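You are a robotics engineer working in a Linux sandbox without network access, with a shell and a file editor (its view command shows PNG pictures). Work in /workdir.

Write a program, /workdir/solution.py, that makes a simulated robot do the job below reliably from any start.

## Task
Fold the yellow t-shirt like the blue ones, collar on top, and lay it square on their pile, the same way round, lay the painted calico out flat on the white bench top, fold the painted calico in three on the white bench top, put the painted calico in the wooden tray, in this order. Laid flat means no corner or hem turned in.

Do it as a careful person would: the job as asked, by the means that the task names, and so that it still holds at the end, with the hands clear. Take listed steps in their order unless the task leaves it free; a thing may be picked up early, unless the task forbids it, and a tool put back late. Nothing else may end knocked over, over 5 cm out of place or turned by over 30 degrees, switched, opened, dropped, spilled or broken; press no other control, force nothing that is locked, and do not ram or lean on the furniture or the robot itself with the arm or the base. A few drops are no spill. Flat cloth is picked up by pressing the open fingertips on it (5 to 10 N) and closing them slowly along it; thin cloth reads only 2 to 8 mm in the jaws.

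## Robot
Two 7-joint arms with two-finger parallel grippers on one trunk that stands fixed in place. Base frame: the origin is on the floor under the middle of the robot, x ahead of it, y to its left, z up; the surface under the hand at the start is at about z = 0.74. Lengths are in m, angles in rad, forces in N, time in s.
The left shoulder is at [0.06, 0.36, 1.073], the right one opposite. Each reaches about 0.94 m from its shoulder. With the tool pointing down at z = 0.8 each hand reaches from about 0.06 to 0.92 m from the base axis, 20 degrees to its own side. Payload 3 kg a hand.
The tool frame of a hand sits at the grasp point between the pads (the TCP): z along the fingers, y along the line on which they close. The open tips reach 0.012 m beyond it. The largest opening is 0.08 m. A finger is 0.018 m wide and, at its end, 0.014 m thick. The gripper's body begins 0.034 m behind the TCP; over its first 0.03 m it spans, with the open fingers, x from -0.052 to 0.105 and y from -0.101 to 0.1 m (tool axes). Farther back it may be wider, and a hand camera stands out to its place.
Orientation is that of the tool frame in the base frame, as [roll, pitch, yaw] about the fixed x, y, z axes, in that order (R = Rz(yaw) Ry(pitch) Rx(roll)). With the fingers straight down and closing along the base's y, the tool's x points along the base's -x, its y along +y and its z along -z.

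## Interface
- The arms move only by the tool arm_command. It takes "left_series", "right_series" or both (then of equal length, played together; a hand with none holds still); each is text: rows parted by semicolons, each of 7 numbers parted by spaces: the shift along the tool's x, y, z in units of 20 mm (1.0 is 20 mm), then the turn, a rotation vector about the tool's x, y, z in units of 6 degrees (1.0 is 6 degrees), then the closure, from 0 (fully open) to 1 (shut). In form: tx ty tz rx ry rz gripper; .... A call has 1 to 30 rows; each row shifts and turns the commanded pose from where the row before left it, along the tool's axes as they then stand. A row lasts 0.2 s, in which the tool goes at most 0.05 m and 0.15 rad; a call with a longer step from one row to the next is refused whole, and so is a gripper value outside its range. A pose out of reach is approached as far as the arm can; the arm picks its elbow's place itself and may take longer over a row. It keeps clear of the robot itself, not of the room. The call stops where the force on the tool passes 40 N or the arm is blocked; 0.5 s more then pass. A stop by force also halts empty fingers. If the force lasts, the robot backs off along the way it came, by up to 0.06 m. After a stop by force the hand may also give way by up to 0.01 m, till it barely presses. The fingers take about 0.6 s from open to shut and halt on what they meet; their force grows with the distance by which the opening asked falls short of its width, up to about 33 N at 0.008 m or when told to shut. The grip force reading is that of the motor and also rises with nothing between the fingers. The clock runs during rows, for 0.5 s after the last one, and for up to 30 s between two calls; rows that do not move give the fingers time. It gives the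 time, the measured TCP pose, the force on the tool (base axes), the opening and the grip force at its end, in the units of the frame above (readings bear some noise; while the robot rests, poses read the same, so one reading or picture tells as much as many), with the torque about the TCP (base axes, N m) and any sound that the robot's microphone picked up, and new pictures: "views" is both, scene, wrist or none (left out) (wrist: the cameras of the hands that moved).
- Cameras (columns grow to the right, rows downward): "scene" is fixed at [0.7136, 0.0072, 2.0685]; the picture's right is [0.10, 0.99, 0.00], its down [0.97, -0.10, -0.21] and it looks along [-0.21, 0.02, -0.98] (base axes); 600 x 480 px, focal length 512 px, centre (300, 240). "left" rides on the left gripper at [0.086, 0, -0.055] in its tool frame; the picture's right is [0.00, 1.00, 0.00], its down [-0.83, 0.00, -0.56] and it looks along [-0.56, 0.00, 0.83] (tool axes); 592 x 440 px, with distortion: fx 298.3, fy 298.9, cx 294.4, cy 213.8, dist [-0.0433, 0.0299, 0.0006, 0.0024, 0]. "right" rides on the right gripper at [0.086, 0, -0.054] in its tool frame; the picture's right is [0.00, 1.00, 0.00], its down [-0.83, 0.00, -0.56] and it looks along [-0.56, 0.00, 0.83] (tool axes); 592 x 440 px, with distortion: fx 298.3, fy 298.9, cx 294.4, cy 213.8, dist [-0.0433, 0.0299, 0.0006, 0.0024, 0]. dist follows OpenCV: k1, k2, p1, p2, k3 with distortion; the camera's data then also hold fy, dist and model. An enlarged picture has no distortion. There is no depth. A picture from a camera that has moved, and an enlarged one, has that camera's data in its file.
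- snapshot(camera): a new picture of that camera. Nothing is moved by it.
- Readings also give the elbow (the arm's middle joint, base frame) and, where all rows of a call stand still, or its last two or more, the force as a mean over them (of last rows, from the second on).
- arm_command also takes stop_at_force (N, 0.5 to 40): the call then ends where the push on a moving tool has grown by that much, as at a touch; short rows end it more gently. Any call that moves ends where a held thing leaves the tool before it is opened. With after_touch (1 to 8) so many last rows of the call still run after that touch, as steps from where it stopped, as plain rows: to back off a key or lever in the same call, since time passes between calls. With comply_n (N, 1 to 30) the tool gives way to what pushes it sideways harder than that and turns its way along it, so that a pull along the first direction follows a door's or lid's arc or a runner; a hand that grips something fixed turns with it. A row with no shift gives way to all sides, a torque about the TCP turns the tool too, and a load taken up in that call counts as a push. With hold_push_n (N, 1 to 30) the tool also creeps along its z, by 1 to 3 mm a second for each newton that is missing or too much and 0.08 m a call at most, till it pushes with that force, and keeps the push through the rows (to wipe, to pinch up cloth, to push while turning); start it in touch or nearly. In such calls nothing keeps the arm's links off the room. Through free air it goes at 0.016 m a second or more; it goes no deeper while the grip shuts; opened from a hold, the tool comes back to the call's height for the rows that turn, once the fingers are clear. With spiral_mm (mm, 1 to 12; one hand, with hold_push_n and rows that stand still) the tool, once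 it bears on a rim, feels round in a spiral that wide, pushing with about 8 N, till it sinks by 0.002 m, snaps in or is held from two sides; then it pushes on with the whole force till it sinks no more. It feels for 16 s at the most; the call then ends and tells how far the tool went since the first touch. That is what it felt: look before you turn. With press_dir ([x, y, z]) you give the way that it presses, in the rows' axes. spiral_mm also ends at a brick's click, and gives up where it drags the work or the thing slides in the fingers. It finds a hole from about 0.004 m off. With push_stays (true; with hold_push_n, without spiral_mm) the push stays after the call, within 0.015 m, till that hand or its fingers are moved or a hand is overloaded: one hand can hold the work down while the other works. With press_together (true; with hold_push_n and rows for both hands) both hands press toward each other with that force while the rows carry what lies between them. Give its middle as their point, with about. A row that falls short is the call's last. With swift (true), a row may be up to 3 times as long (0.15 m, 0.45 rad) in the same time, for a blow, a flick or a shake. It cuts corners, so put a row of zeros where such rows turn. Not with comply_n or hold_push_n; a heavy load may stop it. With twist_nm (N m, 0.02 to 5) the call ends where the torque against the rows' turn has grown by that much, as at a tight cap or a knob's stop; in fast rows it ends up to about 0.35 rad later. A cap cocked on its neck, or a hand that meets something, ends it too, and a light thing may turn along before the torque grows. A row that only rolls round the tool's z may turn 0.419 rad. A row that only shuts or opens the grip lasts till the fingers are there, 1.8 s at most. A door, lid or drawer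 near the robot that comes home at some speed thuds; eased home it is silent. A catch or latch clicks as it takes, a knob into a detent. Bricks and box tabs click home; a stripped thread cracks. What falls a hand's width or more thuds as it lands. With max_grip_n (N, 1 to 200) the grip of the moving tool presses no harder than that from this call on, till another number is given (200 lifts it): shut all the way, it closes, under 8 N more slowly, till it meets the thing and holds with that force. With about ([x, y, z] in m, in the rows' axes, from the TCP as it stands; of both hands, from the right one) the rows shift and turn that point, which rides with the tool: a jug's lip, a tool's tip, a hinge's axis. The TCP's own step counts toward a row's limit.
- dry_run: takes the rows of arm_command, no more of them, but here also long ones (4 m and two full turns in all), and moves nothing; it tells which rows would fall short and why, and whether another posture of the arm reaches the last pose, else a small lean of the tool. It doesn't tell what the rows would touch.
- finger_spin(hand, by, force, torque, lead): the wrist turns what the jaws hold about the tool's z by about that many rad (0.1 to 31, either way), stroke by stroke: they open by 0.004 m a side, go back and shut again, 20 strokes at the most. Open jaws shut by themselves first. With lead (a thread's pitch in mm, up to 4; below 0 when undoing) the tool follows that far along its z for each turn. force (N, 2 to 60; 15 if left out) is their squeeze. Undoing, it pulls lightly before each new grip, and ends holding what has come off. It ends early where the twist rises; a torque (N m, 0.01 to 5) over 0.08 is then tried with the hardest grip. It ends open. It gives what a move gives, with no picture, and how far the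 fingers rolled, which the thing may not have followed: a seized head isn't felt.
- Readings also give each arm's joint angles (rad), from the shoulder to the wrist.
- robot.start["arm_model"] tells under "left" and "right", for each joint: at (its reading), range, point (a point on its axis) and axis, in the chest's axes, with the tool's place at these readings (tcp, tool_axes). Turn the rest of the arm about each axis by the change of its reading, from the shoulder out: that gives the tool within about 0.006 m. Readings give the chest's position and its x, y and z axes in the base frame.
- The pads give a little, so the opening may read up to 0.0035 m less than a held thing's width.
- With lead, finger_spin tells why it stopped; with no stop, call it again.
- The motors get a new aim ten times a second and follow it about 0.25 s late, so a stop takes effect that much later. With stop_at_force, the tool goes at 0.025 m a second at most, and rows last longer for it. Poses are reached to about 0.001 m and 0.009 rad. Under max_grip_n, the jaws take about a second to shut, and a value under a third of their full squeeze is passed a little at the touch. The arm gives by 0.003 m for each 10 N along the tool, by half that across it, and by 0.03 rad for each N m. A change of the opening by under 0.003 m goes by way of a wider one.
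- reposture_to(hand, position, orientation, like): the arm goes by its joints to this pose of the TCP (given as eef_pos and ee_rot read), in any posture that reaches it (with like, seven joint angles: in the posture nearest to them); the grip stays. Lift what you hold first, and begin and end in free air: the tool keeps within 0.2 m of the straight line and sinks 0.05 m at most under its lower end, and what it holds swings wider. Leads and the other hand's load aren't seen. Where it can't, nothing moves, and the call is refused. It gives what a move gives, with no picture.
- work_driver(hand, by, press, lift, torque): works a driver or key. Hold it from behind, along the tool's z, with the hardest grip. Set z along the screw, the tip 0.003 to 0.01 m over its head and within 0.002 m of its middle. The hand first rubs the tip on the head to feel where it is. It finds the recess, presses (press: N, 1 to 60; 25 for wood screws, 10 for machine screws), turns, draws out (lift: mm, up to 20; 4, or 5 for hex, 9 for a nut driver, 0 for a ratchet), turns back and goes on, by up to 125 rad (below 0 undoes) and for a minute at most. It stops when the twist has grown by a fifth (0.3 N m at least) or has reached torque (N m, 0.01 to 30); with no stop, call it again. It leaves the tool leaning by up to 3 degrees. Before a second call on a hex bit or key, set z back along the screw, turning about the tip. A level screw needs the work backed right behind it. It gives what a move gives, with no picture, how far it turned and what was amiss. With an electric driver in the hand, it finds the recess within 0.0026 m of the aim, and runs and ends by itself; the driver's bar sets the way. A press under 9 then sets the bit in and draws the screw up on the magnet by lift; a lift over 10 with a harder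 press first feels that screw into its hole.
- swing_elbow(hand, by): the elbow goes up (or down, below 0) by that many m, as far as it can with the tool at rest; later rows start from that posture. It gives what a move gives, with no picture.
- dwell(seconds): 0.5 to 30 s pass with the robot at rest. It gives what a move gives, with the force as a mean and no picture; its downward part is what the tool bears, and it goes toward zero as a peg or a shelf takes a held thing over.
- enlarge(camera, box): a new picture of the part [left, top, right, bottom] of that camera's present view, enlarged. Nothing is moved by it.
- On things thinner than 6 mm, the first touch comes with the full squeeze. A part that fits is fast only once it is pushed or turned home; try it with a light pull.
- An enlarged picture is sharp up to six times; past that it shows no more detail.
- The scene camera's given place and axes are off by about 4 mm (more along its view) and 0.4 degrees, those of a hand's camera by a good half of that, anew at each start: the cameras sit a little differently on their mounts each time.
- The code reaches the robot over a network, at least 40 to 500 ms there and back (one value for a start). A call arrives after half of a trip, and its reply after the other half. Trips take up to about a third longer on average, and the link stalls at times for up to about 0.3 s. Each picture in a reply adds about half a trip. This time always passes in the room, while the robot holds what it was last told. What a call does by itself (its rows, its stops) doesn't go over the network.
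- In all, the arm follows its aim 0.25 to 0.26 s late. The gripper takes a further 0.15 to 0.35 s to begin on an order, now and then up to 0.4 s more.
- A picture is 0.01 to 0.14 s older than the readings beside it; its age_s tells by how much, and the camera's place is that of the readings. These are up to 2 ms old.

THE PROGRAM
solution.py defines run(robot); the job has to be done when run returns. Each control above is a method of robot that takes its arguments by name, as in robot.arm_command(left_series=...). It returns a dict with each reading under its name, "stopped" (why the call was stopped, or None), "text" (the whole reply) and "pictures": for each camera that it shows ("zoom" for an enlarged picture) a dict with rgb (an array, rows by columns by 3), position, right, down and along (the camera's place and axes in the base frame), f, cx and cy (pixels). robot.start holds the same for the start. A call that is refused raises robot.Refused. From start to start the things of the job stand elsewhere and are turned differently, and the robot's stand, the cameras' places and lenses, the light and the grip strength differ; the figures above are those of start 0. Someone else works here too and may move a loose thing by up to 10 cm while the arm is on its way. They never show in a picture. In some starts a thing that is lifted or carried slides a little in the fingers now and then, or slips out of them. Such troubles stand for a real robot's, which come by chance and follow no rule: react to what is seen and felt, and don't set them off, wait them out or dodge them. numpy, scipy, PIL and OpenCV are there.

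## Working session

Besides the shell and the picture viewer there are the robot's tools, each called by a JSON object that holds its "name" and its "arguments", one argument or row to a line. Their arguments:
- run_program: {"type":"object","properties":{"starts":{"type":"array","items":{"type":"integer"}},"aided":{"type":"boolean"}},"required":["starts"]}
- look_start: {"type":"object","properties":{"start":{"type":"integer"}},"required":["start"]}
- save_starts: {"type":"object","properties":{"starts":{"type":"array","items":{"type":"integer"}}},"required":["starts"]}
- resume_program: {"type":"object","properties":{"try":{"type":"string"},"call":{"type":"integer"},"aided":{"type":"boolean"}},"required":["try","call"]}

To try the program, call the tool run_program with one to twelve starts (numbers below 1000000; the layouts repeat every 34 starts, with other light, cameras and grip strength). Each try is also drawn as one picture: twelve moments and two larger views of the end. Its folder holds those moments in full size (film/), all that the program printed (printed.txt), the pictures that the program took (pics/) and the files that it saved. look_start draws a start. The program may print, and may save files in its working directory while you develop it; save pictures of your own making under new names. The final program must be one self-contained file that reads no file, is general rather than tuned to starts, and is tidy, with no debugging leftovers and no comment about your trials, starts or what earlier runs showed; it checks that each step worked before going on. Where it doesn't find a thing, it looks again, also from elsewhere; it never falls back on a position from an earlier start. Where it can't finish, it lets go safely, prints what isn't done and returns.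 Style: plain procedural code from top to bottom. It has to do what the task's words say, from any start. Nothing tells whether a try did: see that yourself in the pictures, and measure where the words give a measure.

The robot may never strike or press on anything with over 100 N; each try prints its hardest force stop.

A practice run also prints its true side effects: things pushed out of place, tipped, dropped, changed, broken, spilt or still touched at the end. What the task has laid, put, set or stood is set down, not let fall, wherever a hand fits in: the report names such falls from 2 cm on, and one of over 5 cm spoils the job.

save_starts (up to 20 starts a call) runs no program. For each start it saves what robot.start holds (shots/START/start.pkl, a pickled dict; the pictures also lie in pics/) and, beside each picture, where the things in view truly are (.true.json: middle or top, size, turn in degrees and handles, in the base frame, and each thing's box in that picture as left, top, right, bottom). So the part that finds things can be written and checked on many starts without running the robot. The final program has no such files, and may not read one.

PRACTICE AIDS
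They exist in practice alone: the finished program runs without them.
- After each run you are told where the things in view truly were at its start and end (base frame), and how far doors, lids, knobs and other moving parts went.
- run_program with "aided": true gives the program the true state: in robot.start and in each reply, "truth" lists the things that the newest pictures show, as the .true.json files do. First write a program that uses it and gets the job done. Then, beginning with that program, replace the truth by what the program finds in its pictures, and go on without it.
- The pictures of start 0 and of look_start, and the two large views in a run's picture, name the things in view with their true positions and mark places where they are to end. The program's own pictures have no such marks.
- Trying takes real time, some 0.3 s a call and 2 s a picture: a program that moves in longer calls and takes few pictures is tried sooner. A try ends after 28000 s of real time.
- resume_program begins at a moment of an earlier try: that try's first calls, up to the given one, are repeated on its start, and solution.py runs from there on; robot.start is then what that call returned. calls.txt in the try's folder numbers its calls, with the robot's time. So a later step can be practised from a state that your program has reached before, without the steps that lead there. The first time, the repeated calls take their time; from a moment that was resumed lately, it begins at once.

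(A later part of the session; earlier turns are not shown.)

View /tmp/ab.png

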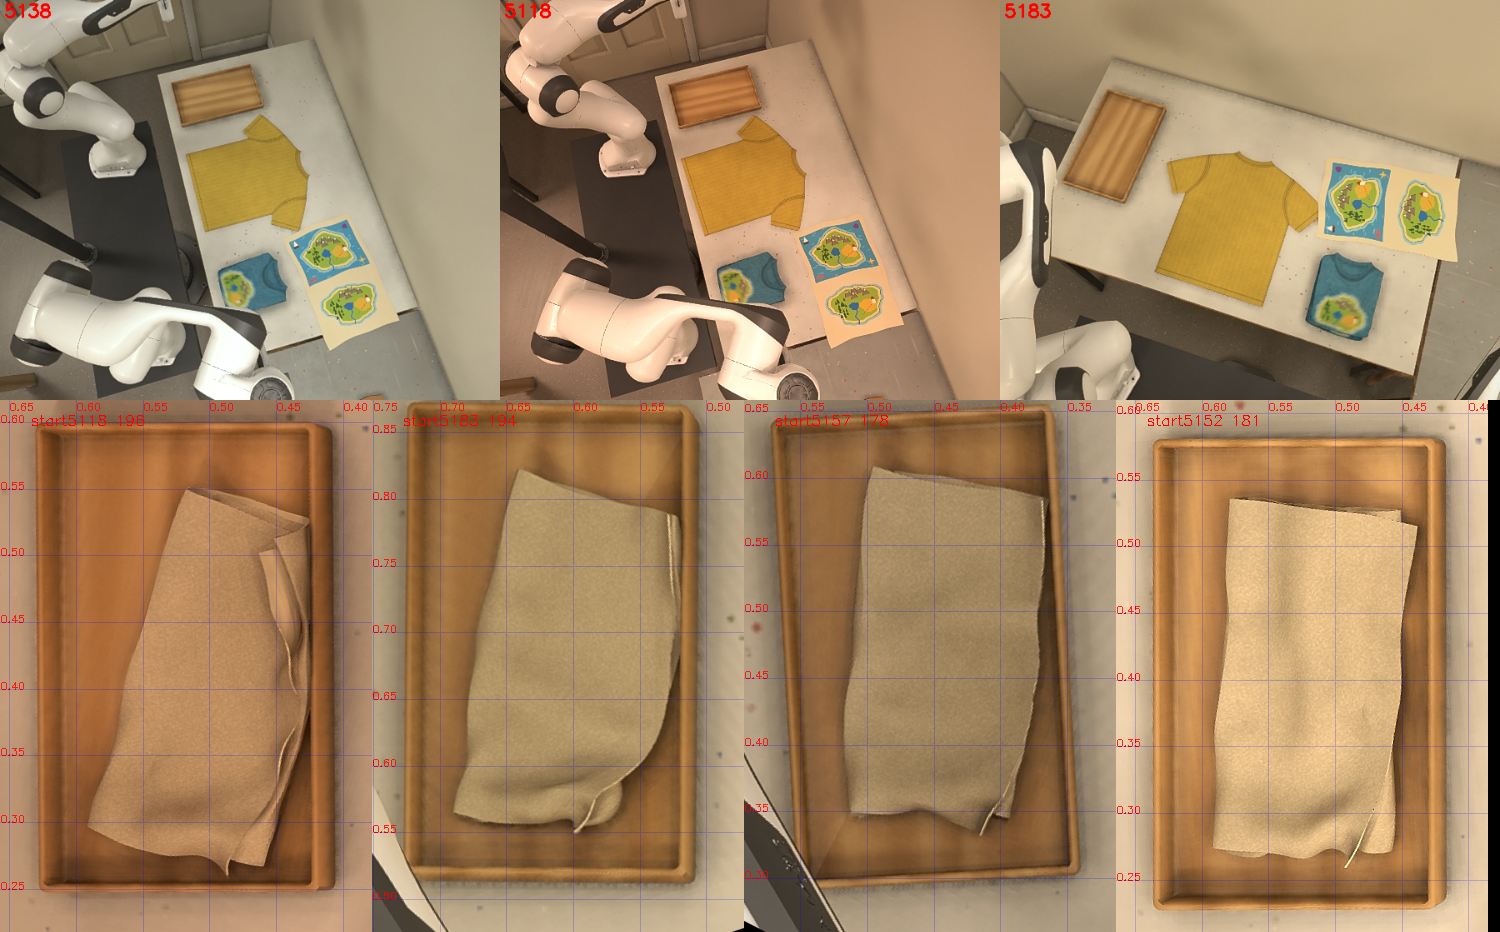

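```bash
cd /workdir && wc -l dev/final.py && sed -n 1,330p dev/final.py
```

```text
1023 dev/final.py
"""Folds the yellow t-shirt onto the blue pile, then spreads the calico, folds it in three and lays it in the tray.

Every step is look, act, look again. A hand's state is [x, y, z, yaw, lean x, lean y, closure] in m and degrees.
A thing is a dict with its outline's points, its middle, its axes u and v, and its length and width along them.
"""
import cv2
import numpy as np
from scipy.ndimage import distance_transform_edt, map_coordinates
from scipy.optimize import least_squares
from scipy.spatial.transform import Rotation

TABLE = 0.74
TOUCH = TABLE + 0.0145                  # the TCP's height with the fingertips on cloth
PILE_TOP = TABLE + 0.042
BENCH = (0.17, 1.0, -0.72, 0.84)        # the area that is searched: x from, to, y from, to
CALICO = (0.417, 0.267)                 # its size when flat

HANDS = ('left', 'right')
SIDE = {'left': 1, 'right': -1}
SHOULDER = {h: np.array([0.06, 0.36 * SIDE[h]]) for h in HANDS}
PARK = {h: np.array([0.35, 0.56 * SIDE[h], 1.25]) for h in HANDS}
ELBOW_UP = [-0.6, -0.62, 0.0, 2.2, 0.0, 1.57, -0.6]     # an arm's joints when it is parked
REACH = 0.79                            # from a shoulder, with the fingers straight down
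NEAREST = 0.312                         # the least x at which both hands work side by side
IN_LINE = 0.233                         # the least distance between two hands, one behind the other
X, Y = np.eye(2)

# Pinches across an edge: the inner finger stands `bite` inside it, the outer one `margin` outside.
SHIRT_EDGE = {'bite': 0.028, 'margin': 0.010, 'rows': 2}
SHIRT_FOLD = {'bite': 0.030, 'margin': 0.015, 'rows': 2, 'tilt': 8}
CALICO_EDGE = {'bite': 0.040, 'margin': 0.010, 'rows': 8}
ALL_LAYERS = {'bite': 0.060, 'margin': 0.015, 'rows': 7, 'tilt': 2}

# Strokes of the opening fingers, a row each: the part of the sweep that is done, and the rise.
LOW_STROKE = ((0, 0.0005), (0, 0.001), (0, 0.0015), (0, 0.002), (0.33, 0.003), (0.66, 0.004), (1, 0.008),
              (1.2, 0.025), (1.2, 0.06))
HIGH_STROKE = ((0, 0.0005), (0, 0.003), (0, 0.0055), (0, 0.008), (0.25, 0.008), (0.5, 0.008), (0.75, 0.008),
               (1, 0.01), (1.1, 0.023), (1.1, 0.06))

S = {}                                  # the robot, its last reply, the cameras' corrections, the pile and the tray


# ---------------------------------------------------------------------------------------------- plane geometry

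def unit(degrees):
    return np.array([np.cos(np.radians(degrees)), np.sin(np.radians(degrees))])


def angle(e):
    return np.degrees(np.arctan2(e[1], e[0]))


def perp(e):
    return np.array([-e[1], e[0]])


def turned(p, degrees):
    return p[0] * unit(degrees) + p[1] * perp(unit(degrees))


def farthest(points, direction):
    return points[np.argmax(points @ direction)]


def reach(hand, p):
    return np.linalg.norm(np.asarray(p)[:2] - SHOULDER[hand])


def box_of(points, u):
    """Fits a rectangle to the sides of an area given by its points, starting from the axis u."""
    for _ in range(3):
        axis = u
        uv = np.c_[points @ axis, points @ perp(axis)]
        sides, slopes, weights = [], [], []
        for k in (0, 1):
            across, along = uv[:, k], uv[:, 1 - k]
            first, last = np.percentile(along, [0.5, 99.5])
            cuts = {t: across[np.abs(along - t) < 0.002] for t in first + np.linspace(0.15, 0.85, 21) * (last - first)}
            t = np.array([t for t in cuts if len(cuts[t])])
            i, j = np.triu_indices(len(t), 3)
            for pick in (np.min, np.max):
                side = np.array([pick(cuts[x]) for x in t])
                wobble = np.std(side - np.polyval(np.polyfit(t, side, 1), t))
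                sides.append(np.median(side))
                slopes.append(np.median((side[j] - side[i]) / (t[j] - t[i])) * (1 if k else -1))
                weights.append((np.ptp(t) / (0.001 + wobble)) ** 2)
        u = unit(angle(axis) + np.degrees(np.average(slopes, weights=weights)))
    u0, u1, v0, v1 = sides
    return {'points': points, 'mid': (u0 + u1) / 2 * axis + (v0 + v1) / 2 * perp(axis), 'u': axis, 'v': perp(axis),
            'length': u1 - u0, 'width': v1 - v0}


def long_axis(points, near):
    _, (a, b), turn = cv2.minAreaRect(points.astype('f4'))
    axis = unit(turn + (90 if b > a else 0))
    return axis if axis @ near >= 0 else -axis


def inside(xy, thing, margin):
    d = xy - thing['mid']
    return np.maximum(abs(d @ thing['u']) - thing['length'] / 2, abs(d @ thing['v']) - thing['width'] / 2) < margin


def corner(thing, along_u, along_v):
    return farthest(thing['points'], along_u * thing['u'] + along_v * thing['v'])


def area(points):
    return len(points) * 1e-6


def is_rectangle(thing, length, width, slack):
    """Whether the thing has about that size, with nothing sticking out of it."""
    return (abs(thing['length'] - length) < slack and abs(thing['width'] - width) < slack
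            and inside(thing['points'], thing, slack).all())


# ---------------------------------------------------------------------------------------------- moving the arms

def tool(yaw, lean):
    """The tool's axes: fingers down and closing along y, turned by yaw, their tips then swung toward lean."""
    swing = Rotation.from_rotvec(np.radians([lean[1], -lean[0], 0.0]))
    return (swing * Rotation.from_euler('z', yaw, degrees=True)).as_matrix() @ np.diag([-1.0, 1.0, -1.0])


def yaw_along(direction, near):
    """The yaw next to `near` at which the fingers close along that direction."""
    yaw = angle(direction) - 90
    return yaw + 180 * np.round((near - yaw) / 180)


def closure(opening):
    return float(np.clip(1 - opening / 0.08, 0, 1))


def spot(p, z, yaw=0.0, grip=1.0, lean=(0, 0)):
    return np.r_[p[0], p[1], z, yaw, lean, grip]


def shifted(s, shift, rise=0.0):
    return s + np.r_[shift, rise, 0, 0, 0, 0]


def state(hand):
    axes = Rotation.from_euler('xyz', S['now'][hand + '_ee_rot']).as_matrix()
    z = axes[:, 2]
    lean = np.degrees(np.arccos(np.clip(-z[2], -1, 1))) * z[:2] / max(np.linalg.norm(z[:2]), 1e-9)
    yaw = -angle((tool(0, lean).T @ axes)[:2, 0])
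    q = S['now'][hand + '_joint angles']
    wound = SIDE[hand] * np.degrees(q[6] - q[0] - q[2])
    return np.r_[S['now'][hand + '_eef_pos'], yaw + 360 * np.round((wound - yaw) / 360), lean, S['grip'][hand]]


def gap(hand):
    return S['now'][hand + '_finger_gap']


def holds(hand):
    return S['grip'][hand] > 0.99 and gap(hand) > 0.0008


def series(states):
    axes = [tool(s[3], s[4:6]) for s in states]
    rows = [np.r_[a.T @ (t - s)[:3] / 0.02, np.degrees(Rotation.from_matrix(a.T @ b).as_rotvec()) / 6, t[6]]
            for s, t, a, b in zip(states, states[1:], axes, axes[1:])]
    return '; '.join(' '.join(f'{x:.4f}' for x in row) for row in rows)


def send(paths, **options):
    """Plays one state a row, splitting rows that are too long. Tells whether the hands got to the end."""
    full = {h: np.vstack([state(h), paths[h]]) for h in paths}
    steps = [np.diff(a, axis=0) for a in full.values()]
    need = np.max([np.maximum(np.linalg.norm(d[:, :3], axis=1) / 0.047, np.linalg.norm(d[:, 3:6], axis=1) / 8)
                   for d in steps], axis=0)
    parts = np.maximum(np.ceil(need), 1)
    t = np.concatenate([[0]] + [i + np.arange(1, n + 1) / n for i, n in enumerate(parts)])
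    full = {h: np.column_stack([np.interp(t, np.arange(len(a)), column) for column in a.T]) for h, a in full.items()}
    for i in range(0, len(t) - 1, 30):
        piece = {h: a[i:i + 31] for h, a in full.items()}
        S['now'] = S['robot'].arm_command(**{h + '_series': series(a) for h, a in piece.items()}, **options)
        S['grip'].update({h: a[-1, 6] for h, a in piece.items()})
        short = max(np.linalg.norm((state(h) - a[-1])[:3]) for h, a in piece.items())
        if S['now']['stopped'] or short > 0.015:
            return False
    return True


def plan(at, ways, step=0.045, settle=0):
    """Rows from the states `at` through the waypoints; each way bends round the arm's own shoulder."""
    paths = {h: [] for h in ways}
    for goals in zip(*ways.values()):
        goals = dict(zip(ways, goals))
        n = int(np.ceil(max(max(np.linalg.norm((goals[h] - at[h])[:3]) / step,
                                np.linalg.norm((goals[h] - at[h])[3:6]) / 7.5, 0.1) for h in ways)))
        for h in ways:
            rows = np.linspace(at[h], goals[h], n + 1)[1:]
            least = np.minimum(0.34, np.linspace(reach(h, at[h]), reach(h, goals[h]), n + 1)[1:, None])
            out = rows[:, :2] - SHOULDER[h]
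            rows[:, :2] = SHOULDER[h] + out * np.maximum(1, least / np.linalg.norm(out, axis=1, keepdims=True))
            paths[h] += list(rows)
        at = goals
    return {h: np.array(rows + [rows[-1]] * settle) for h, rows in paths.items()}


def move(ways, step=0.045, settle=0, **options):
    return send(plan({h: state(h) for h in ways}, ways, step, settle), **options)


def above(states):
    """The states raised clear of the bench, in easy reach, with two close hands drawn apart."""
    out = {h: np.r_[s[:2], max(s[2], 0.88), s[3:]] for h, s in states.items()}
    if len(out) == 2:
        d = (out['left'] - out['right'])[:2]
        for h in out:
            out[h][:2] += SIDE[h] / 2 * (max(0, 0.33 / np.linalg.norm(d) - 1) * d + max(0, 0.13 - d[1]) * Y)
    for h, s in out.items():
        s[:2] = SHOULDER[h] + (s[:2] - SHOULDER[h]) * np.clip(reach(h, s), 0.36, 0.78) / reach(h, s)
    return out


def ready(hand, s, x=0.45):
    """The waypoint between the parking place and the state s."""
    return spot((x, 0.30 * SIDE[hand]), 0.95, 0.7 * s[3], s[6])


def approach(goals):
    """For a far goal a parked arm first reaches straight out, or its shoulder may wind up to the joint's end."""
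    over = above(goals)
    first = {h: ready(h, s, 0.45 if reach(h, s) < 0.5 else 0.7) if state(h)[2] > 1.12 else over[h]
             for h, s in goals.items()}
    return move({h: [first[h], over[h], goals[h]] for h in goals}, settle=2)


def park():
    """Takes the hands out of the scene camera's view, together or one by one, and brings the elbows back up.

    An elbow that is left to drift sideways winds the shoulder up to its end in the next moves.
    """
    for hands in (HANDS, ['right'], ['left'], ['right']):
        busy = {h: state(h) for h in hands if np.linalg.norm(state(h)[:3] - PARK[h]) > 0.03}
        if busy:
            over = above(busy)
            risen = {h: np.r_[s[:2], max(s[2], 0.82), s[3:]] for h, s in busy.items()} if hands == HANDS else over
            move({h: [risen[h], over[h], ready(h, s), np.r_[PARK[h], 0, 0, 0, s[6]]] for h, s in busy.items()})
    for h in HANDS:
        if np.linalg.norm(state(h)[:3] - PARK[h]) > 0.03 or abs(S['now'][h + '_joint angles'][2]) > 0.3:
            S['now'] = S['robot'].reposture_to(hand=h, position=PARK[h].tolist(), orientation=[np.pi, 0, np.pi],
                                               like=ELBOW_UP)


# ---------------------------------------------------------------------------------------------- seeing

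def project(pic, points):
    d = np.asarray(points, float) - np.asarray(pic['position'])
    depth = d @ np.asarray(pic['along'])
    x, y = (d @ np.asarray(pic[k]) / np.maximum(depth, 1e-3) for k in ('right', 'down'))
    if pic['camera'] in HANDS:
        k1, k2, p1, p2, k3 = pic['dist']
        x, y = np.clip(x, -2, 2), np.clip(y, -2, 2)
        r2 = x * x + y * y
        s = 1 + r2 * (k1 + r2 * (k2 + r2 * k3))
        x, y = x * s + 2 * p1 * x * y + p2 * (r2 + 2 * x * x), y * s + p1 * (r2 + 2 * y * y) + 2 * p2 * x * y
    return pic['cx'] + pic['f'] * x, pic['cy'] + pic.get('fy', pic['f']) * y, depth


def snapshot(camera):
    return dict(S['robot'].snapshot(camera=camera)['pictures'][camera], camera=camera)


def enlarged(scene, box):
    u, v, _ = project(scene, [[x, y, TABLE] for x in box[:2] for y in box[2:]])
    height, width = scene['rgb'].shape[:2]
    part = [int(max(0, u.min())), int(max(0, v.min())), int(min(width, u.max())), int(min(height, v.max()))]
    return dict(S['robot'].enlarge(camera='scene', box=part)['pictures']['zoom'], camera='scene')


def hand_survey():
    """The bench as the hand cameras see it from its two ends and from nearer the middle."""
    pics = []
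    for y in (0.72, 0.42, 0.16):
        move({h: [spot((0.55, y * SIDE[h]), 1.15, -90 * SIDE[h], 0)] for h in HANDS}, settle=2)
        pics += [snapshot(h) for h in HANDS]
    return pics


def sample(pic, xy, z):
    """The colours at the places xy at height z, as log ratios against the white bench (warmer: the bench near by)."""
    on_hand = pic['camera'] in HANDS
    seen_at = xy if on_hand else xy @ S['warp'][:, :2].T + S['warp'][:, 2]
    u, v, depth = project(pic, np.dstack([seen_at, np.full(xy.shape[:2], z)]))
    height, width = pic['rgb'].shape[:2]
    above_fingers = 0.62 * height if on_hand else height - 1
    ok = (depth > 0.02) & (u > 1) & (u < width - 1) & (v > 1) & (v < above_fingers)
    rgb = cv2.remap(np.ascontiguousarray(pic['rgb']), (u - 0.5).astype('f4'), (v - 0.5).astype('f4'),
                    cv2.INTER_LINEAR, borderMode=cv2.BORDER_REPLICATE)
    r, g, b = np.log(cv2.GaussianBlur(rgb.astype('f4'), (0, 0), 1.0) + 6).transpose(2, 0, 1)
    red, warm = r - g - S['white'][pic['camera']][0], g - b - S['white'][pic['camera']][1]
    plain = ok & (np.abs(warm) < 0.06) & (np.abs(red) < 0.1)
    level = np.percentile(g[plain], 75) if plain.sum() > 20 else np.median(g)
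    tint = cv2.blur(warm * plain, (201, 201)) / (cv2.blur(plain.astype('f4'), (201, 201)) + 0.02)
    return {'xy': xy, 'ok': ok, 'red': red, 'warm': warm, 'warmer': warm - tint, 'light': g - level,
            'depth': np.where(ok, depth, 9)}


def top_view(pics, box, z=TABLE + 0.002):
    """The box seen from straight above, a pixel to the mm, each place taken from the nearest camera that shows it."""
    xy = np.dstack(np.meshgrid(np.arange(box[0], box[1], 0.001), np.arange(box[2], box[3], 0.001), indexing='ij'))
    view = sample(pics[0], xy, z)
    for pic in pics[1:]:
        other = sample(pic, xy, z)
        nearer = other['depth'] < view['depth']
        for key in view:
            view[key][nearer] = other[key][nearer]
    return view


def is_yellow(view):
    return view['ok'] & (view['warm'] > 0.44) & (view['red'] > -0.01) & (view['red'] < 0.42 * view['warm'] - 0.023)


def is_blue(view):
    return view['ok'] & (view['red'] < -0.22) & (view['warm'] < -0.08)


def is_wood(view):
    brown = (view['warm'] > 0.22) & (view['red'] > np.maximum(0.13, 0.42 * view['warm']))
    return view['ok'] & brown & (view['light'] > -1.6)


def is_coloured(view):
```

```bash
cd /workdir && sed -n 330,700p dev/final.py
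```

```text
def is_coloured(view):
    return view['ok'] & ((np.abs(view['warmer']) > 0.068) | (np.abs(view['red']) > 0.2)) & (view['light'] > -0.95)


def is_cream(view):
    return (view['warmer'] > 0.08) & (view['warmer'] < 0.26) & (view['light'] > -0.45) & (np.abs(view['red']) < 0.12)


def morph(mask, operation, size):
    return cv2.morphologyEx(mask.astype('u1'), operation, np.ones((size, size))) > 0


def blob(mask, opening, weight=None):
    """The largest part of a mask, or that with the most weight, its holes filled."""
    opened, empty = morph(mask, cv2.MORPH_OPEN, opening).astype('u1'), np.zeros(mask.shape, 'u1')
    outlines = cv2.findContours(opened, cv2.RETR_EXTERNAL, cv2.CHAIN_APPROX_NONE)[0]
    parts = [cv2.drawContours(empty.copy(), [o], -1, 1, -1) > 0 for o in outlines if cv2.contourArea(o) > 1000]
    return max(parts, key=lambda part: (part if weight is None else weight[part]).sum(), default=empty > 0)


def hull(mask):
    filled = mask.astype('u1')
    if mask.any():
        cv2.fillConvexPoly(filled, cv2.convexHull(cv2.findNonZero(filled)), 1)
    return filled > 0


def block_points(pics, box, test, top, opening):
    """The footprint of the largest dark block of a colour: what its outlines at its foot and at its top share."""
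    shared = True
    for z in (TABLE + 0.004, top):
        view = top_view(pics, box, z)
        shared = shared & hull(blob(test(view), opening, -view['light'] * test(view)))
    return view['xy'][shared]


def pile_points(pics, box):
    return block_points(pics, box, is_blue, PILE_TOP - 0.004, 7)


def tray_points(pics, box):
    return block_points(pics, box, is_wood, TABLE + 0.025, 9)


def shirt_points(pics, box):
    view = top_view(pics, box)
    return view['xy'][blob(is_yellow(view), 7)]


def packet_points(pics, box, base=TABLE):
    """The folded shirt, together with its print, which reaches round the fold."""
    view = top_view(pics, box, base + 0.008)
    warm = morph(view['ok'] & (view['warm'] > 0.35), cv2.MORPH_CLOSE, 15)
    return view['xy'][hull(blob(warm, 7, is_yellow(view)))]


def laid_packet_points(pics, box):
    return packet_points(pics, box, PILE_TOP)


def calico_points(pics, box):
    view = top_view(pics, box)
    shirt = blob(is_yellow(view), 7)
    mask = is_coloured(view) & ~inside(view['xy'], S['pile'], 0.02) & ~inside(view['xy'], S['tray'], 0.008)
    if shirt.sum() > 15000:
        mask &= ~morph(shirt, cv2.MORPH_DILATE, 13)
    mask = morph(morph(mask, cv2.MORPH_OPEN, 3), cv2.MORPH_CLOSE, 5)
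    return view['xy'][blob(blob(mask, 1, is_cream(view)), 9)]


def stowed_calico_points(pics, box):
    view = top_view(pics, box, TABLE + 0.012)
    mask = is_coloured(view) & ~is_wood(view) & inside(view['xy'], S['tray'], 0.06)
    return view['xy'][blob(mask, 15, inside(view['xy'], S['tray'], 0))]


def look(points_of, name, least=0.02):
    """The points that a thing covers: from the scene camera, at a second go, else from the hand cameras."""
    park()
    for _ in range(2):
        scene = snapshot('scene')
        points = points_of([scene], BENCH)
        if area(points) > least:
            (x0, y0), (x1, y1) = points.min(0) - 0.07, points.max(0) + 0.07
            closer = points_of([enlarged(scene, (x0, x1, y0, y1))], (x0, x1, y0, y1))
            return closer if area(closer) > 0.8 * area(points) else points
    points = points_of(hand_survey(), BENCH)
    park()
    if area(points) < least:
        raise RuntimeError(f'{name} is nowhere to be seen')
    return points


def find_pile_and_tray():
    S['pile'] = box_of(look(pile_points, 'the blue pile', 0.03), X)
    points = look(tray_points, 'the tray', 0.06)
    S['tray'] = box_of(points, long_axis(points, X))


def follow(key, points_of):
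    """Takes over the new place of the pile or the tray if a picture shows the whole of it a little way off."""
    old, points = S[key], points_of([snapshot('scene')], BENCH)
    if area(points) > 0.8 * area(old['points']):
        new = box_of(points, old['u'])
        same_size = max(abs(new[k] - old[k]) for k in ('length', 'width')) < 0.01
        if same_size and 0.012 < np.linalg.norm(new['mid'] - old['mid']) < 0.13:
            S[key] = new


def edge_shift(pic, p, normal, z):
    """How far beyond p a hand camera shows the step from warm cloth to white bench; None if it shows none there."""
    out, side = np.arange(-0.042, 0.036, 0.001), np.arange(-0.009, 0.0095, 0.001)
    view = sample(pic, p + out[:, None, None] * normal + side[None, :, None] * perp(normal), z)
    warm, red = np.median(view['warm'], axis=1), np.median(view['red'], axis=1)
    drops = np.zeros(len(out))
    for i in range(6, len(out) - 9):
        drop, beyond = warm[i - 5:i].mean() - warm[i:i + 5].mean(), slice(i + 3, i + 9)
        if -0.12 < warm[beyond].min() and warm[beyond].max() < 0.13 + 0.6 * drop and abs(red[beyond]).max() < 0.25:
            drops[i] = drop
    return out[np.argmax(drops)] - 0.0005 if drops.max() > 0.055 and view['ok'].mean() > 0.9 else None


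def calibrate_cameras():
    """Takes each camera's white from the bench, and fits the scene camera's view of the shirt to the hand cameras'."""
    box = (0.19, 0.88, -0.28, 0.56)
    move({h: [spot((0.45, 0.22 * SIDE[h]), 1.08, 0, 0)] for h in HANDS}, settle=2)
    hand_pics = [snapshot(h) for h in HANDS]
    park()
    scene = enlarged(snapshot('scene'), box)
    for pic in hand_pics + [scene]:
        for cast in (0.3, 0.08):
            view = top_view([pic], (0.33, 0.85, -0.25, 0.45))
            plain = view['ok'] & (np.abs(view['warm']) < cast) & (np.abs(view['red']) < cast)
            if plain.sum() > 2000:
                plain &= view['light'] > np.percentile(view['light'][plain], 90) - 0.3
                S['white'][pic['camera']] += [np.median(view[k][plain]) for k in ('red', 'warm')]

    rim = []
    for view in (top_view([pic], box) for pic in hand_pics):
        shirt = blob(is_yellow(view), 7)
        seen = cv2.erode(view['ok'].astype('u1'), np.ones((9, 9)), borderValue=0) > 0
        rim += list(view['xy'][shirt & ~morph(shirt, cv2.MORPH_ERODE, 3) & seen][::3])
    view = top_view([scene], box)
    shirt = blob(is_yellow(view), 7)
    if len(rim) < 50 or not shirt.any():
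        return
    rim, mid = np.array(rim), view['xy'][shirt].mean(0)
    distance = np.where(shirt, 1 - distance_transform_edt(shirt), distance_transform_edt(~shirt))

    def warp(p):
        linear = np.array([[1 + p[2], -p[3]], [p[3], 1 + p[2]]])
        return np.c_[linear, mid - linear @ mid + p[:2]]

    def misfit(p):
        pixels = (rim @ warp(p)[:, :2].T + warp(p)[:, 2] - [box[0], box[2]]) * 1000
        d = map_coordinates(distance, pixels.T, order=1, mode='nearest') - p[4]
        return np.r_[np.sign(d) * np.sqrt(np.log1p((d / 3) ** 2) * 60 / len(d)), p[2] / 0.003, p[3] / 0.005, p[4]]

    fit = least_squares(misfit, np.zeros(5), x_scale=[0.001, 0.001, 0.003, 0.003, 1]).x
    if np.linalg.norm(fit[:2]) < 0.03:
        S['warp'] = warp(fit)


# ---------------------------------------------------------------------------------------------- handling cloth

def touch_down(goals, thick):
    """Lowers the hands to just above the cloth. Returns the still rows in which they then press, or None."""
    move({h: [s] for h, s in goals.items()}, step=0.02, stop_at_force=8)
    if any(np.linalg.norm((state(h) - s)[:3]) > 0.01 for h, s in goals.items()):
        return None
    return {h: [state(h)] * (7 + int(thick / 0.003)) for h in goals}


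def press_along(at, places, thick, opening):
    """Presses the fingertips on the cloth (at: hand -> place, yaw) and takes them through places (hand -> the like).

    Tells whether the hands got down onto the cloth.
    """
    goals = {h: spot(p, TOUCH + thick + 0.002, yaw, closure(opening)) for h, (p, yaw) in at.items()}
    rows = approach({h: shifted(s, (0, 0), 0.04) for h, s in goals.items()}) and touch_down(goals, thick)
    if rows:
        send({h: np.array(rows[h] + [np.r_[p, rows[h][0][2], yaw, rows[h][0][4:]] for p, yaw in places[h]])
              for h in at}, hold_push_n=4)
    return bool(rows)


def slide(at, pivot, legs, thick=0.004, opening=0.06):
    """Slides the cloth over the bench; each leg gives the pivot's shift and the turn, counted from the start."""
    marks = np.array([[0, 0, 0]] + [np.r_[shift, turn] for shift, turn in legs], float)
    radius = max(np.linalg.norm(p - pivot) for p, _ in at.values())
    steps = []
    for a, b in zip(marks, marks[1:]):
        way, turn = np.linalg.norm((b - a)[:2]), abs(b - a)[2]
        rows = int(np.ceil(max((way + radius * np.radians(turn)) / 0.018, turn / 7.5, 2)))
        steps += list(np.linspace(a, b, rows + 1)[1:])
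    places = {h: [(pivot + s[:2] + turned(p - pivot, s[2]), yaw + s[2]) for s in steps] for h, (p, yaw) in at.items()}
    return press_along(at, places, thick, opening)


def let_go(ahead, sweep=0.025, stroke=LOW_STROKE):
    """Opens the fingers and brushes the part that they held down flat, toward `ahead`, before they rise."""
    send({h: np.array([shifted(np.r_[state(h)[:6], closure(0.03)], d * sweep * part, rise) for part, rise in stroke])
          for h, d in ahead.items()})


def pinch(at, wary, bite, margin, rows, tilt=0, thick=0.0, least_gap=0.0):
    """Pinches the cloth across its edge (at: hand -> point on the edge, outward normal, yaw to keep near).

    The hand cameras correct the points. If they show the edge gone, a wary pinch is given up for a new look.
    A pinch that has missed the cloth, or some of its layers (least_gap), is let go again.
    """
    grip = closure(bite + margin)
    goals = {h: spot(p + n * (margin - bite) / 2, TOUCH + thick + 0.003, yaw_along(n, yaw), grip, -tilt * n)
             for h, (p, n, yaw) in at.items()}
    if not approach({h: shifted(s, (0, 0), 0.047) for h, s in goals.items()}):
        return False
    seen = {h: edge_shift(snapshot(h), p, n, TABLE + 0.002 + thick / 3) for h, (p, n, _) in at.items()}
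    shifts = {h: d for h, d in seen.items() if d is not None and abs(d) < 0.018}
    if wary and not shifts:
        return False
    still = touch_down({h: shifted(s, shifts.get(h, 0) * at[h][1]) for h, s in goals.items()}, thick)
    if not still:
        return False
    shut = {h: np.r_[still[h][0][:6], 1] for h in at}
    if not send({h: np.vstack([still[h], np.linspace(still[h][0], shut[h], rows + 1)[1:]]) for h in at}, hold_push_n=7):
        send({h: np.array([state(h)] * 2) for h in at})
    if all(holds(h) and gap(h) > least_gap for h in at):
        return True
    let_go({h: n for h, (_, n, _) in at.items()}, sweep=0.015)
    return False


def carry(legs):
    """Plays legs of rows with cloth in the fingers and tells whether it got there.

    Where a hand loses it or is stopped, a last leg that is well along is finished; else the cloth is taken back.
    """
    trail = {h: [shifted(state(h), (0, 0), 0.003)] for h in legs[0]}
    for leg in legs:
        if send(leg) and all(holds(h) for h in leg):
            trail = {h: trail[h] + list(leg[h]) for h in leg}
            continue
        off = sum(np.linalg.norm((leg[h] - state(h))[:, :3], axis=1) for h in leg)
        row = int(np.argmin(off))
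        if leg is legs[-1] and row > 0.55 * len(off):
            send({h: leg[h][row:] for h in leg})
            return True
        send({h: np.array(trail[h] + list(leg[h][:row]))[::-1] for h in leg})
        return False
    return True


def fold_over(at, normal, flaps, land, sweep=0.025, stroke=LOW_STROKE, rows=14):
    """Turns pinched edges over a crease that lies `flaps` (hand -> distance) behind the fingers, and lets go."""
    arcs, ahead = {}, {}
    between = np.mean([state(h)[:2] for h in at], axis=0)
    for h, (_, n, _) in at.items():
        s = state(h)
        ahead[h] = n - 2 * (n @ normal) * normal
        turn = yaw_along(ahead[h], s[3]) - s[3]
        end = s[:2] - 2 * flaps[h] * normal
        lean = np.interp(reach(h, end), [0.68, 0.82], [0, 12]) * (end - SHOULDER[h]) / reach(h, end)
        wrists_apart = 4 * (between - s[:2]) / max(np.linalg.norm(between - s[:2]), 0.01)
        t = np.linspace(0, 1, rows + 1)[1:]
        heights = s[2] + 0.002 + (TOUCH + land - s[2]) * t + 0.58 * flaps[h] * np.sin(np.pi * t)
        arcs[h] = np.array([spot(s[:2] + (end - s[:2]) * part, z, s[3] + turn * part, 1,
                                 lean * part + wrists_apart * min(1, 5 * part))
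                            for part, z in zip((1 - np.cos(np.pi * t)) / 2, heights)])
    if carry([arcs]):
        let_go(ahead, sweep, stroke)
    else:
        let_go({h: n for h, (_, n, _) in at.items()})


def peel(hands, normal, length, ahead=0.7, lean=0):
    """Rows that lift a pinched end, while moving that part of the length ahead, till the cloth hangs free."""
    at = {h: state(h) for h in hands}
    return {h: np.array([spot(s[:2] - normal * length * min(ahead, ahead * 1.15 * t), s[2] + (length + 0.06) * t, s[3],
                              1, normal * lean * min(1, 1.6 * t)) for t in np.linspace(0, 1, 15)[1:]])
            for h, s in at.items()}


# ---------------------------------------------------------------------------------------------- the shirt

def look_at_shirt():
    """The shirt, with the axes and the size of its body's lower part and the middle of its hem."""
    points, u = look(shirt_points, 'the yellow shirt'), X
    for _ in range(4):
        body = box_of(points[points @ u < (points @ u).min() + 0.22], u)
        u = body['u']
    return dict(body, points=points, hem=body['mid'] - body['length'] / 2 * u)


def hem_line():
    """The x at which the hem is both on the bench, like the pile, and near enough for the far end to be reached."""
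    return max(NEAREST, S['pile']['mid'][0] - 0.135)


def sticking_out(shirt, side, crease):
    """Pinches for the hem corner and the sleeve on that side, if they lie beyond the crease."""
    u, out = shirt['u'], side * shirt['v']
    upper = shirt['points'][(shirt['points'] - shirt['hem']) @ u > 0.22]
    cuff = 0.85 * out - 0.53 * u
    at = {'right': (corner(shirt, -1, side) + 0.022 * u, out, 0),
          'left': (farthest(upper, out) - 0.022 * side * perp(-cuff), cuff, 0)}
    return {h: at[h] for h in at if at[h][0] @ out - crease > 0.04}


def fold_left_side(shirt, half, keep):
    """Folds the left side in to `keep` from the middle. The shirt is first slid to where the right hand gets at it."""
    for attempt in range(6):
        u, v = shirt['u'], shirt['v']
        hem = shirt['hem'] + (half - shirt['width'] / 2) * v
        crease = hem @ v + keep
        at = sticking_out(shirt, 1, crease)
        if not at:
            return shirt
        push = (hem_line() - hem[0]) * X * (hem[0] < NEAREST - 0.02)
        beyond = reach('right', hem + 0.022 * u + half * v + push) - REACH
        if attempt < 3 and (push.any() or beyond > 0.005):
            turn = np.degrees((beyond + 0.005) / 0.35) if beyond > 0 else 0
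            slide({'right': (hem + 0.1 * u, 0), 'left': (hem + 0.37 * u, 0)}, hem + 0.37 * u, [(push, turn)])
        elif pinch(at, attempt < 2, **SHIRT_EDGE):
            fold_over(at, v, {h: at[h][0] @ v - crease - SHIRT_EDGE['bite'] for h in at}, 0.0065)
        shirt = look_at_shirt()
    raise RuntimeError('its left side stays open')


def fold_right_side(shirt, sleeve, keep):
    """Draws the shirt away from the pile till its right sleeve lies free, then folds that side in."""
    for attempt in range(7):
        u, v = shirt['u'], shirt['v']
        hem = shirt['hem'] + (shirt['width'] / 2 - keep) * v
        crease = keep - hem @ v
        at = sticking_out(shirt, -1, crease)
        if not at:
            return
        covered = len(at) == 2 and (hem - farthest(shirt['points'], -v)) @ v < sleeve - 0.015
        if attempt == 0 or attempt < 3 and covered:
            shift = (hem_line() - hem[0]) * X + (0.035 if attempt else 0.06) * Y
            on_body = {'right': (hem + 0.09 * u - 0.02 * v, 0), 'left': (hem + 0.37 * u - 0.06 * v, 0)}
            slide(on_body, hem, [(shift, -angle(u))])
        elif pinch(at, attempt < 2, **SHIRT_EDGE):
            fold_over(at, -v, {h: -at[h][0] @ v - crease - SHIRT_EDGE['bite'] for h in at}, 0.0065)
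        shirt = look_at_shirt()
    raise RuntimeError('its right side stays open')


def end_pinches(cloth, end):
    """Pinches for both hands, back to back, at the near (-1) or far (1) end of the folded shirt."""
    n = end * cloth['u']
    return {h: (cloth['mid'] + n * cloth['length'] / 2 + SIDE[h] * 0.068 * cloth['v'], n, -90 * SIDE[h]) for h in HANDS}


def fold_hem_to_collar(lane):
    """Brings the strip into the lane and folds it in half. Returns the packet and the strip's length."""
    length = 0
    for attempt in range(7):
        strip = box_of(look(shirt_points, 'the yellow shirt'), X)
        mid, u = strip['mid'], strip['u']
        length = max(length, np.ptp(strip['points'] @ u))
        if strip['length'] < 0.65 * length:
            return strip, length
        shift = np.array([hem_line() + strip['length'] / 2, lane]) - mid
        if attempt < 3 and (np.abs(shift).max() > 0.015 or abs(angle(u)) > 5):
            slide({h: (mid + SIDE[h] * 0.14 * u, 0) for h in HANDS}, mid, [(shift, -angle(u))], thick=0.006)
            continue
        at = end_pinches(strip, -1)
        if pinch(at, attempt < 2, thick=0.004, **SHIRT_EDGE):
            # The hem goes a little past the collar, as the pinch that lifts the packet draws it back.
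            flap = length / 2 + 0.006 - SHIRT_EDGE['bite']
```

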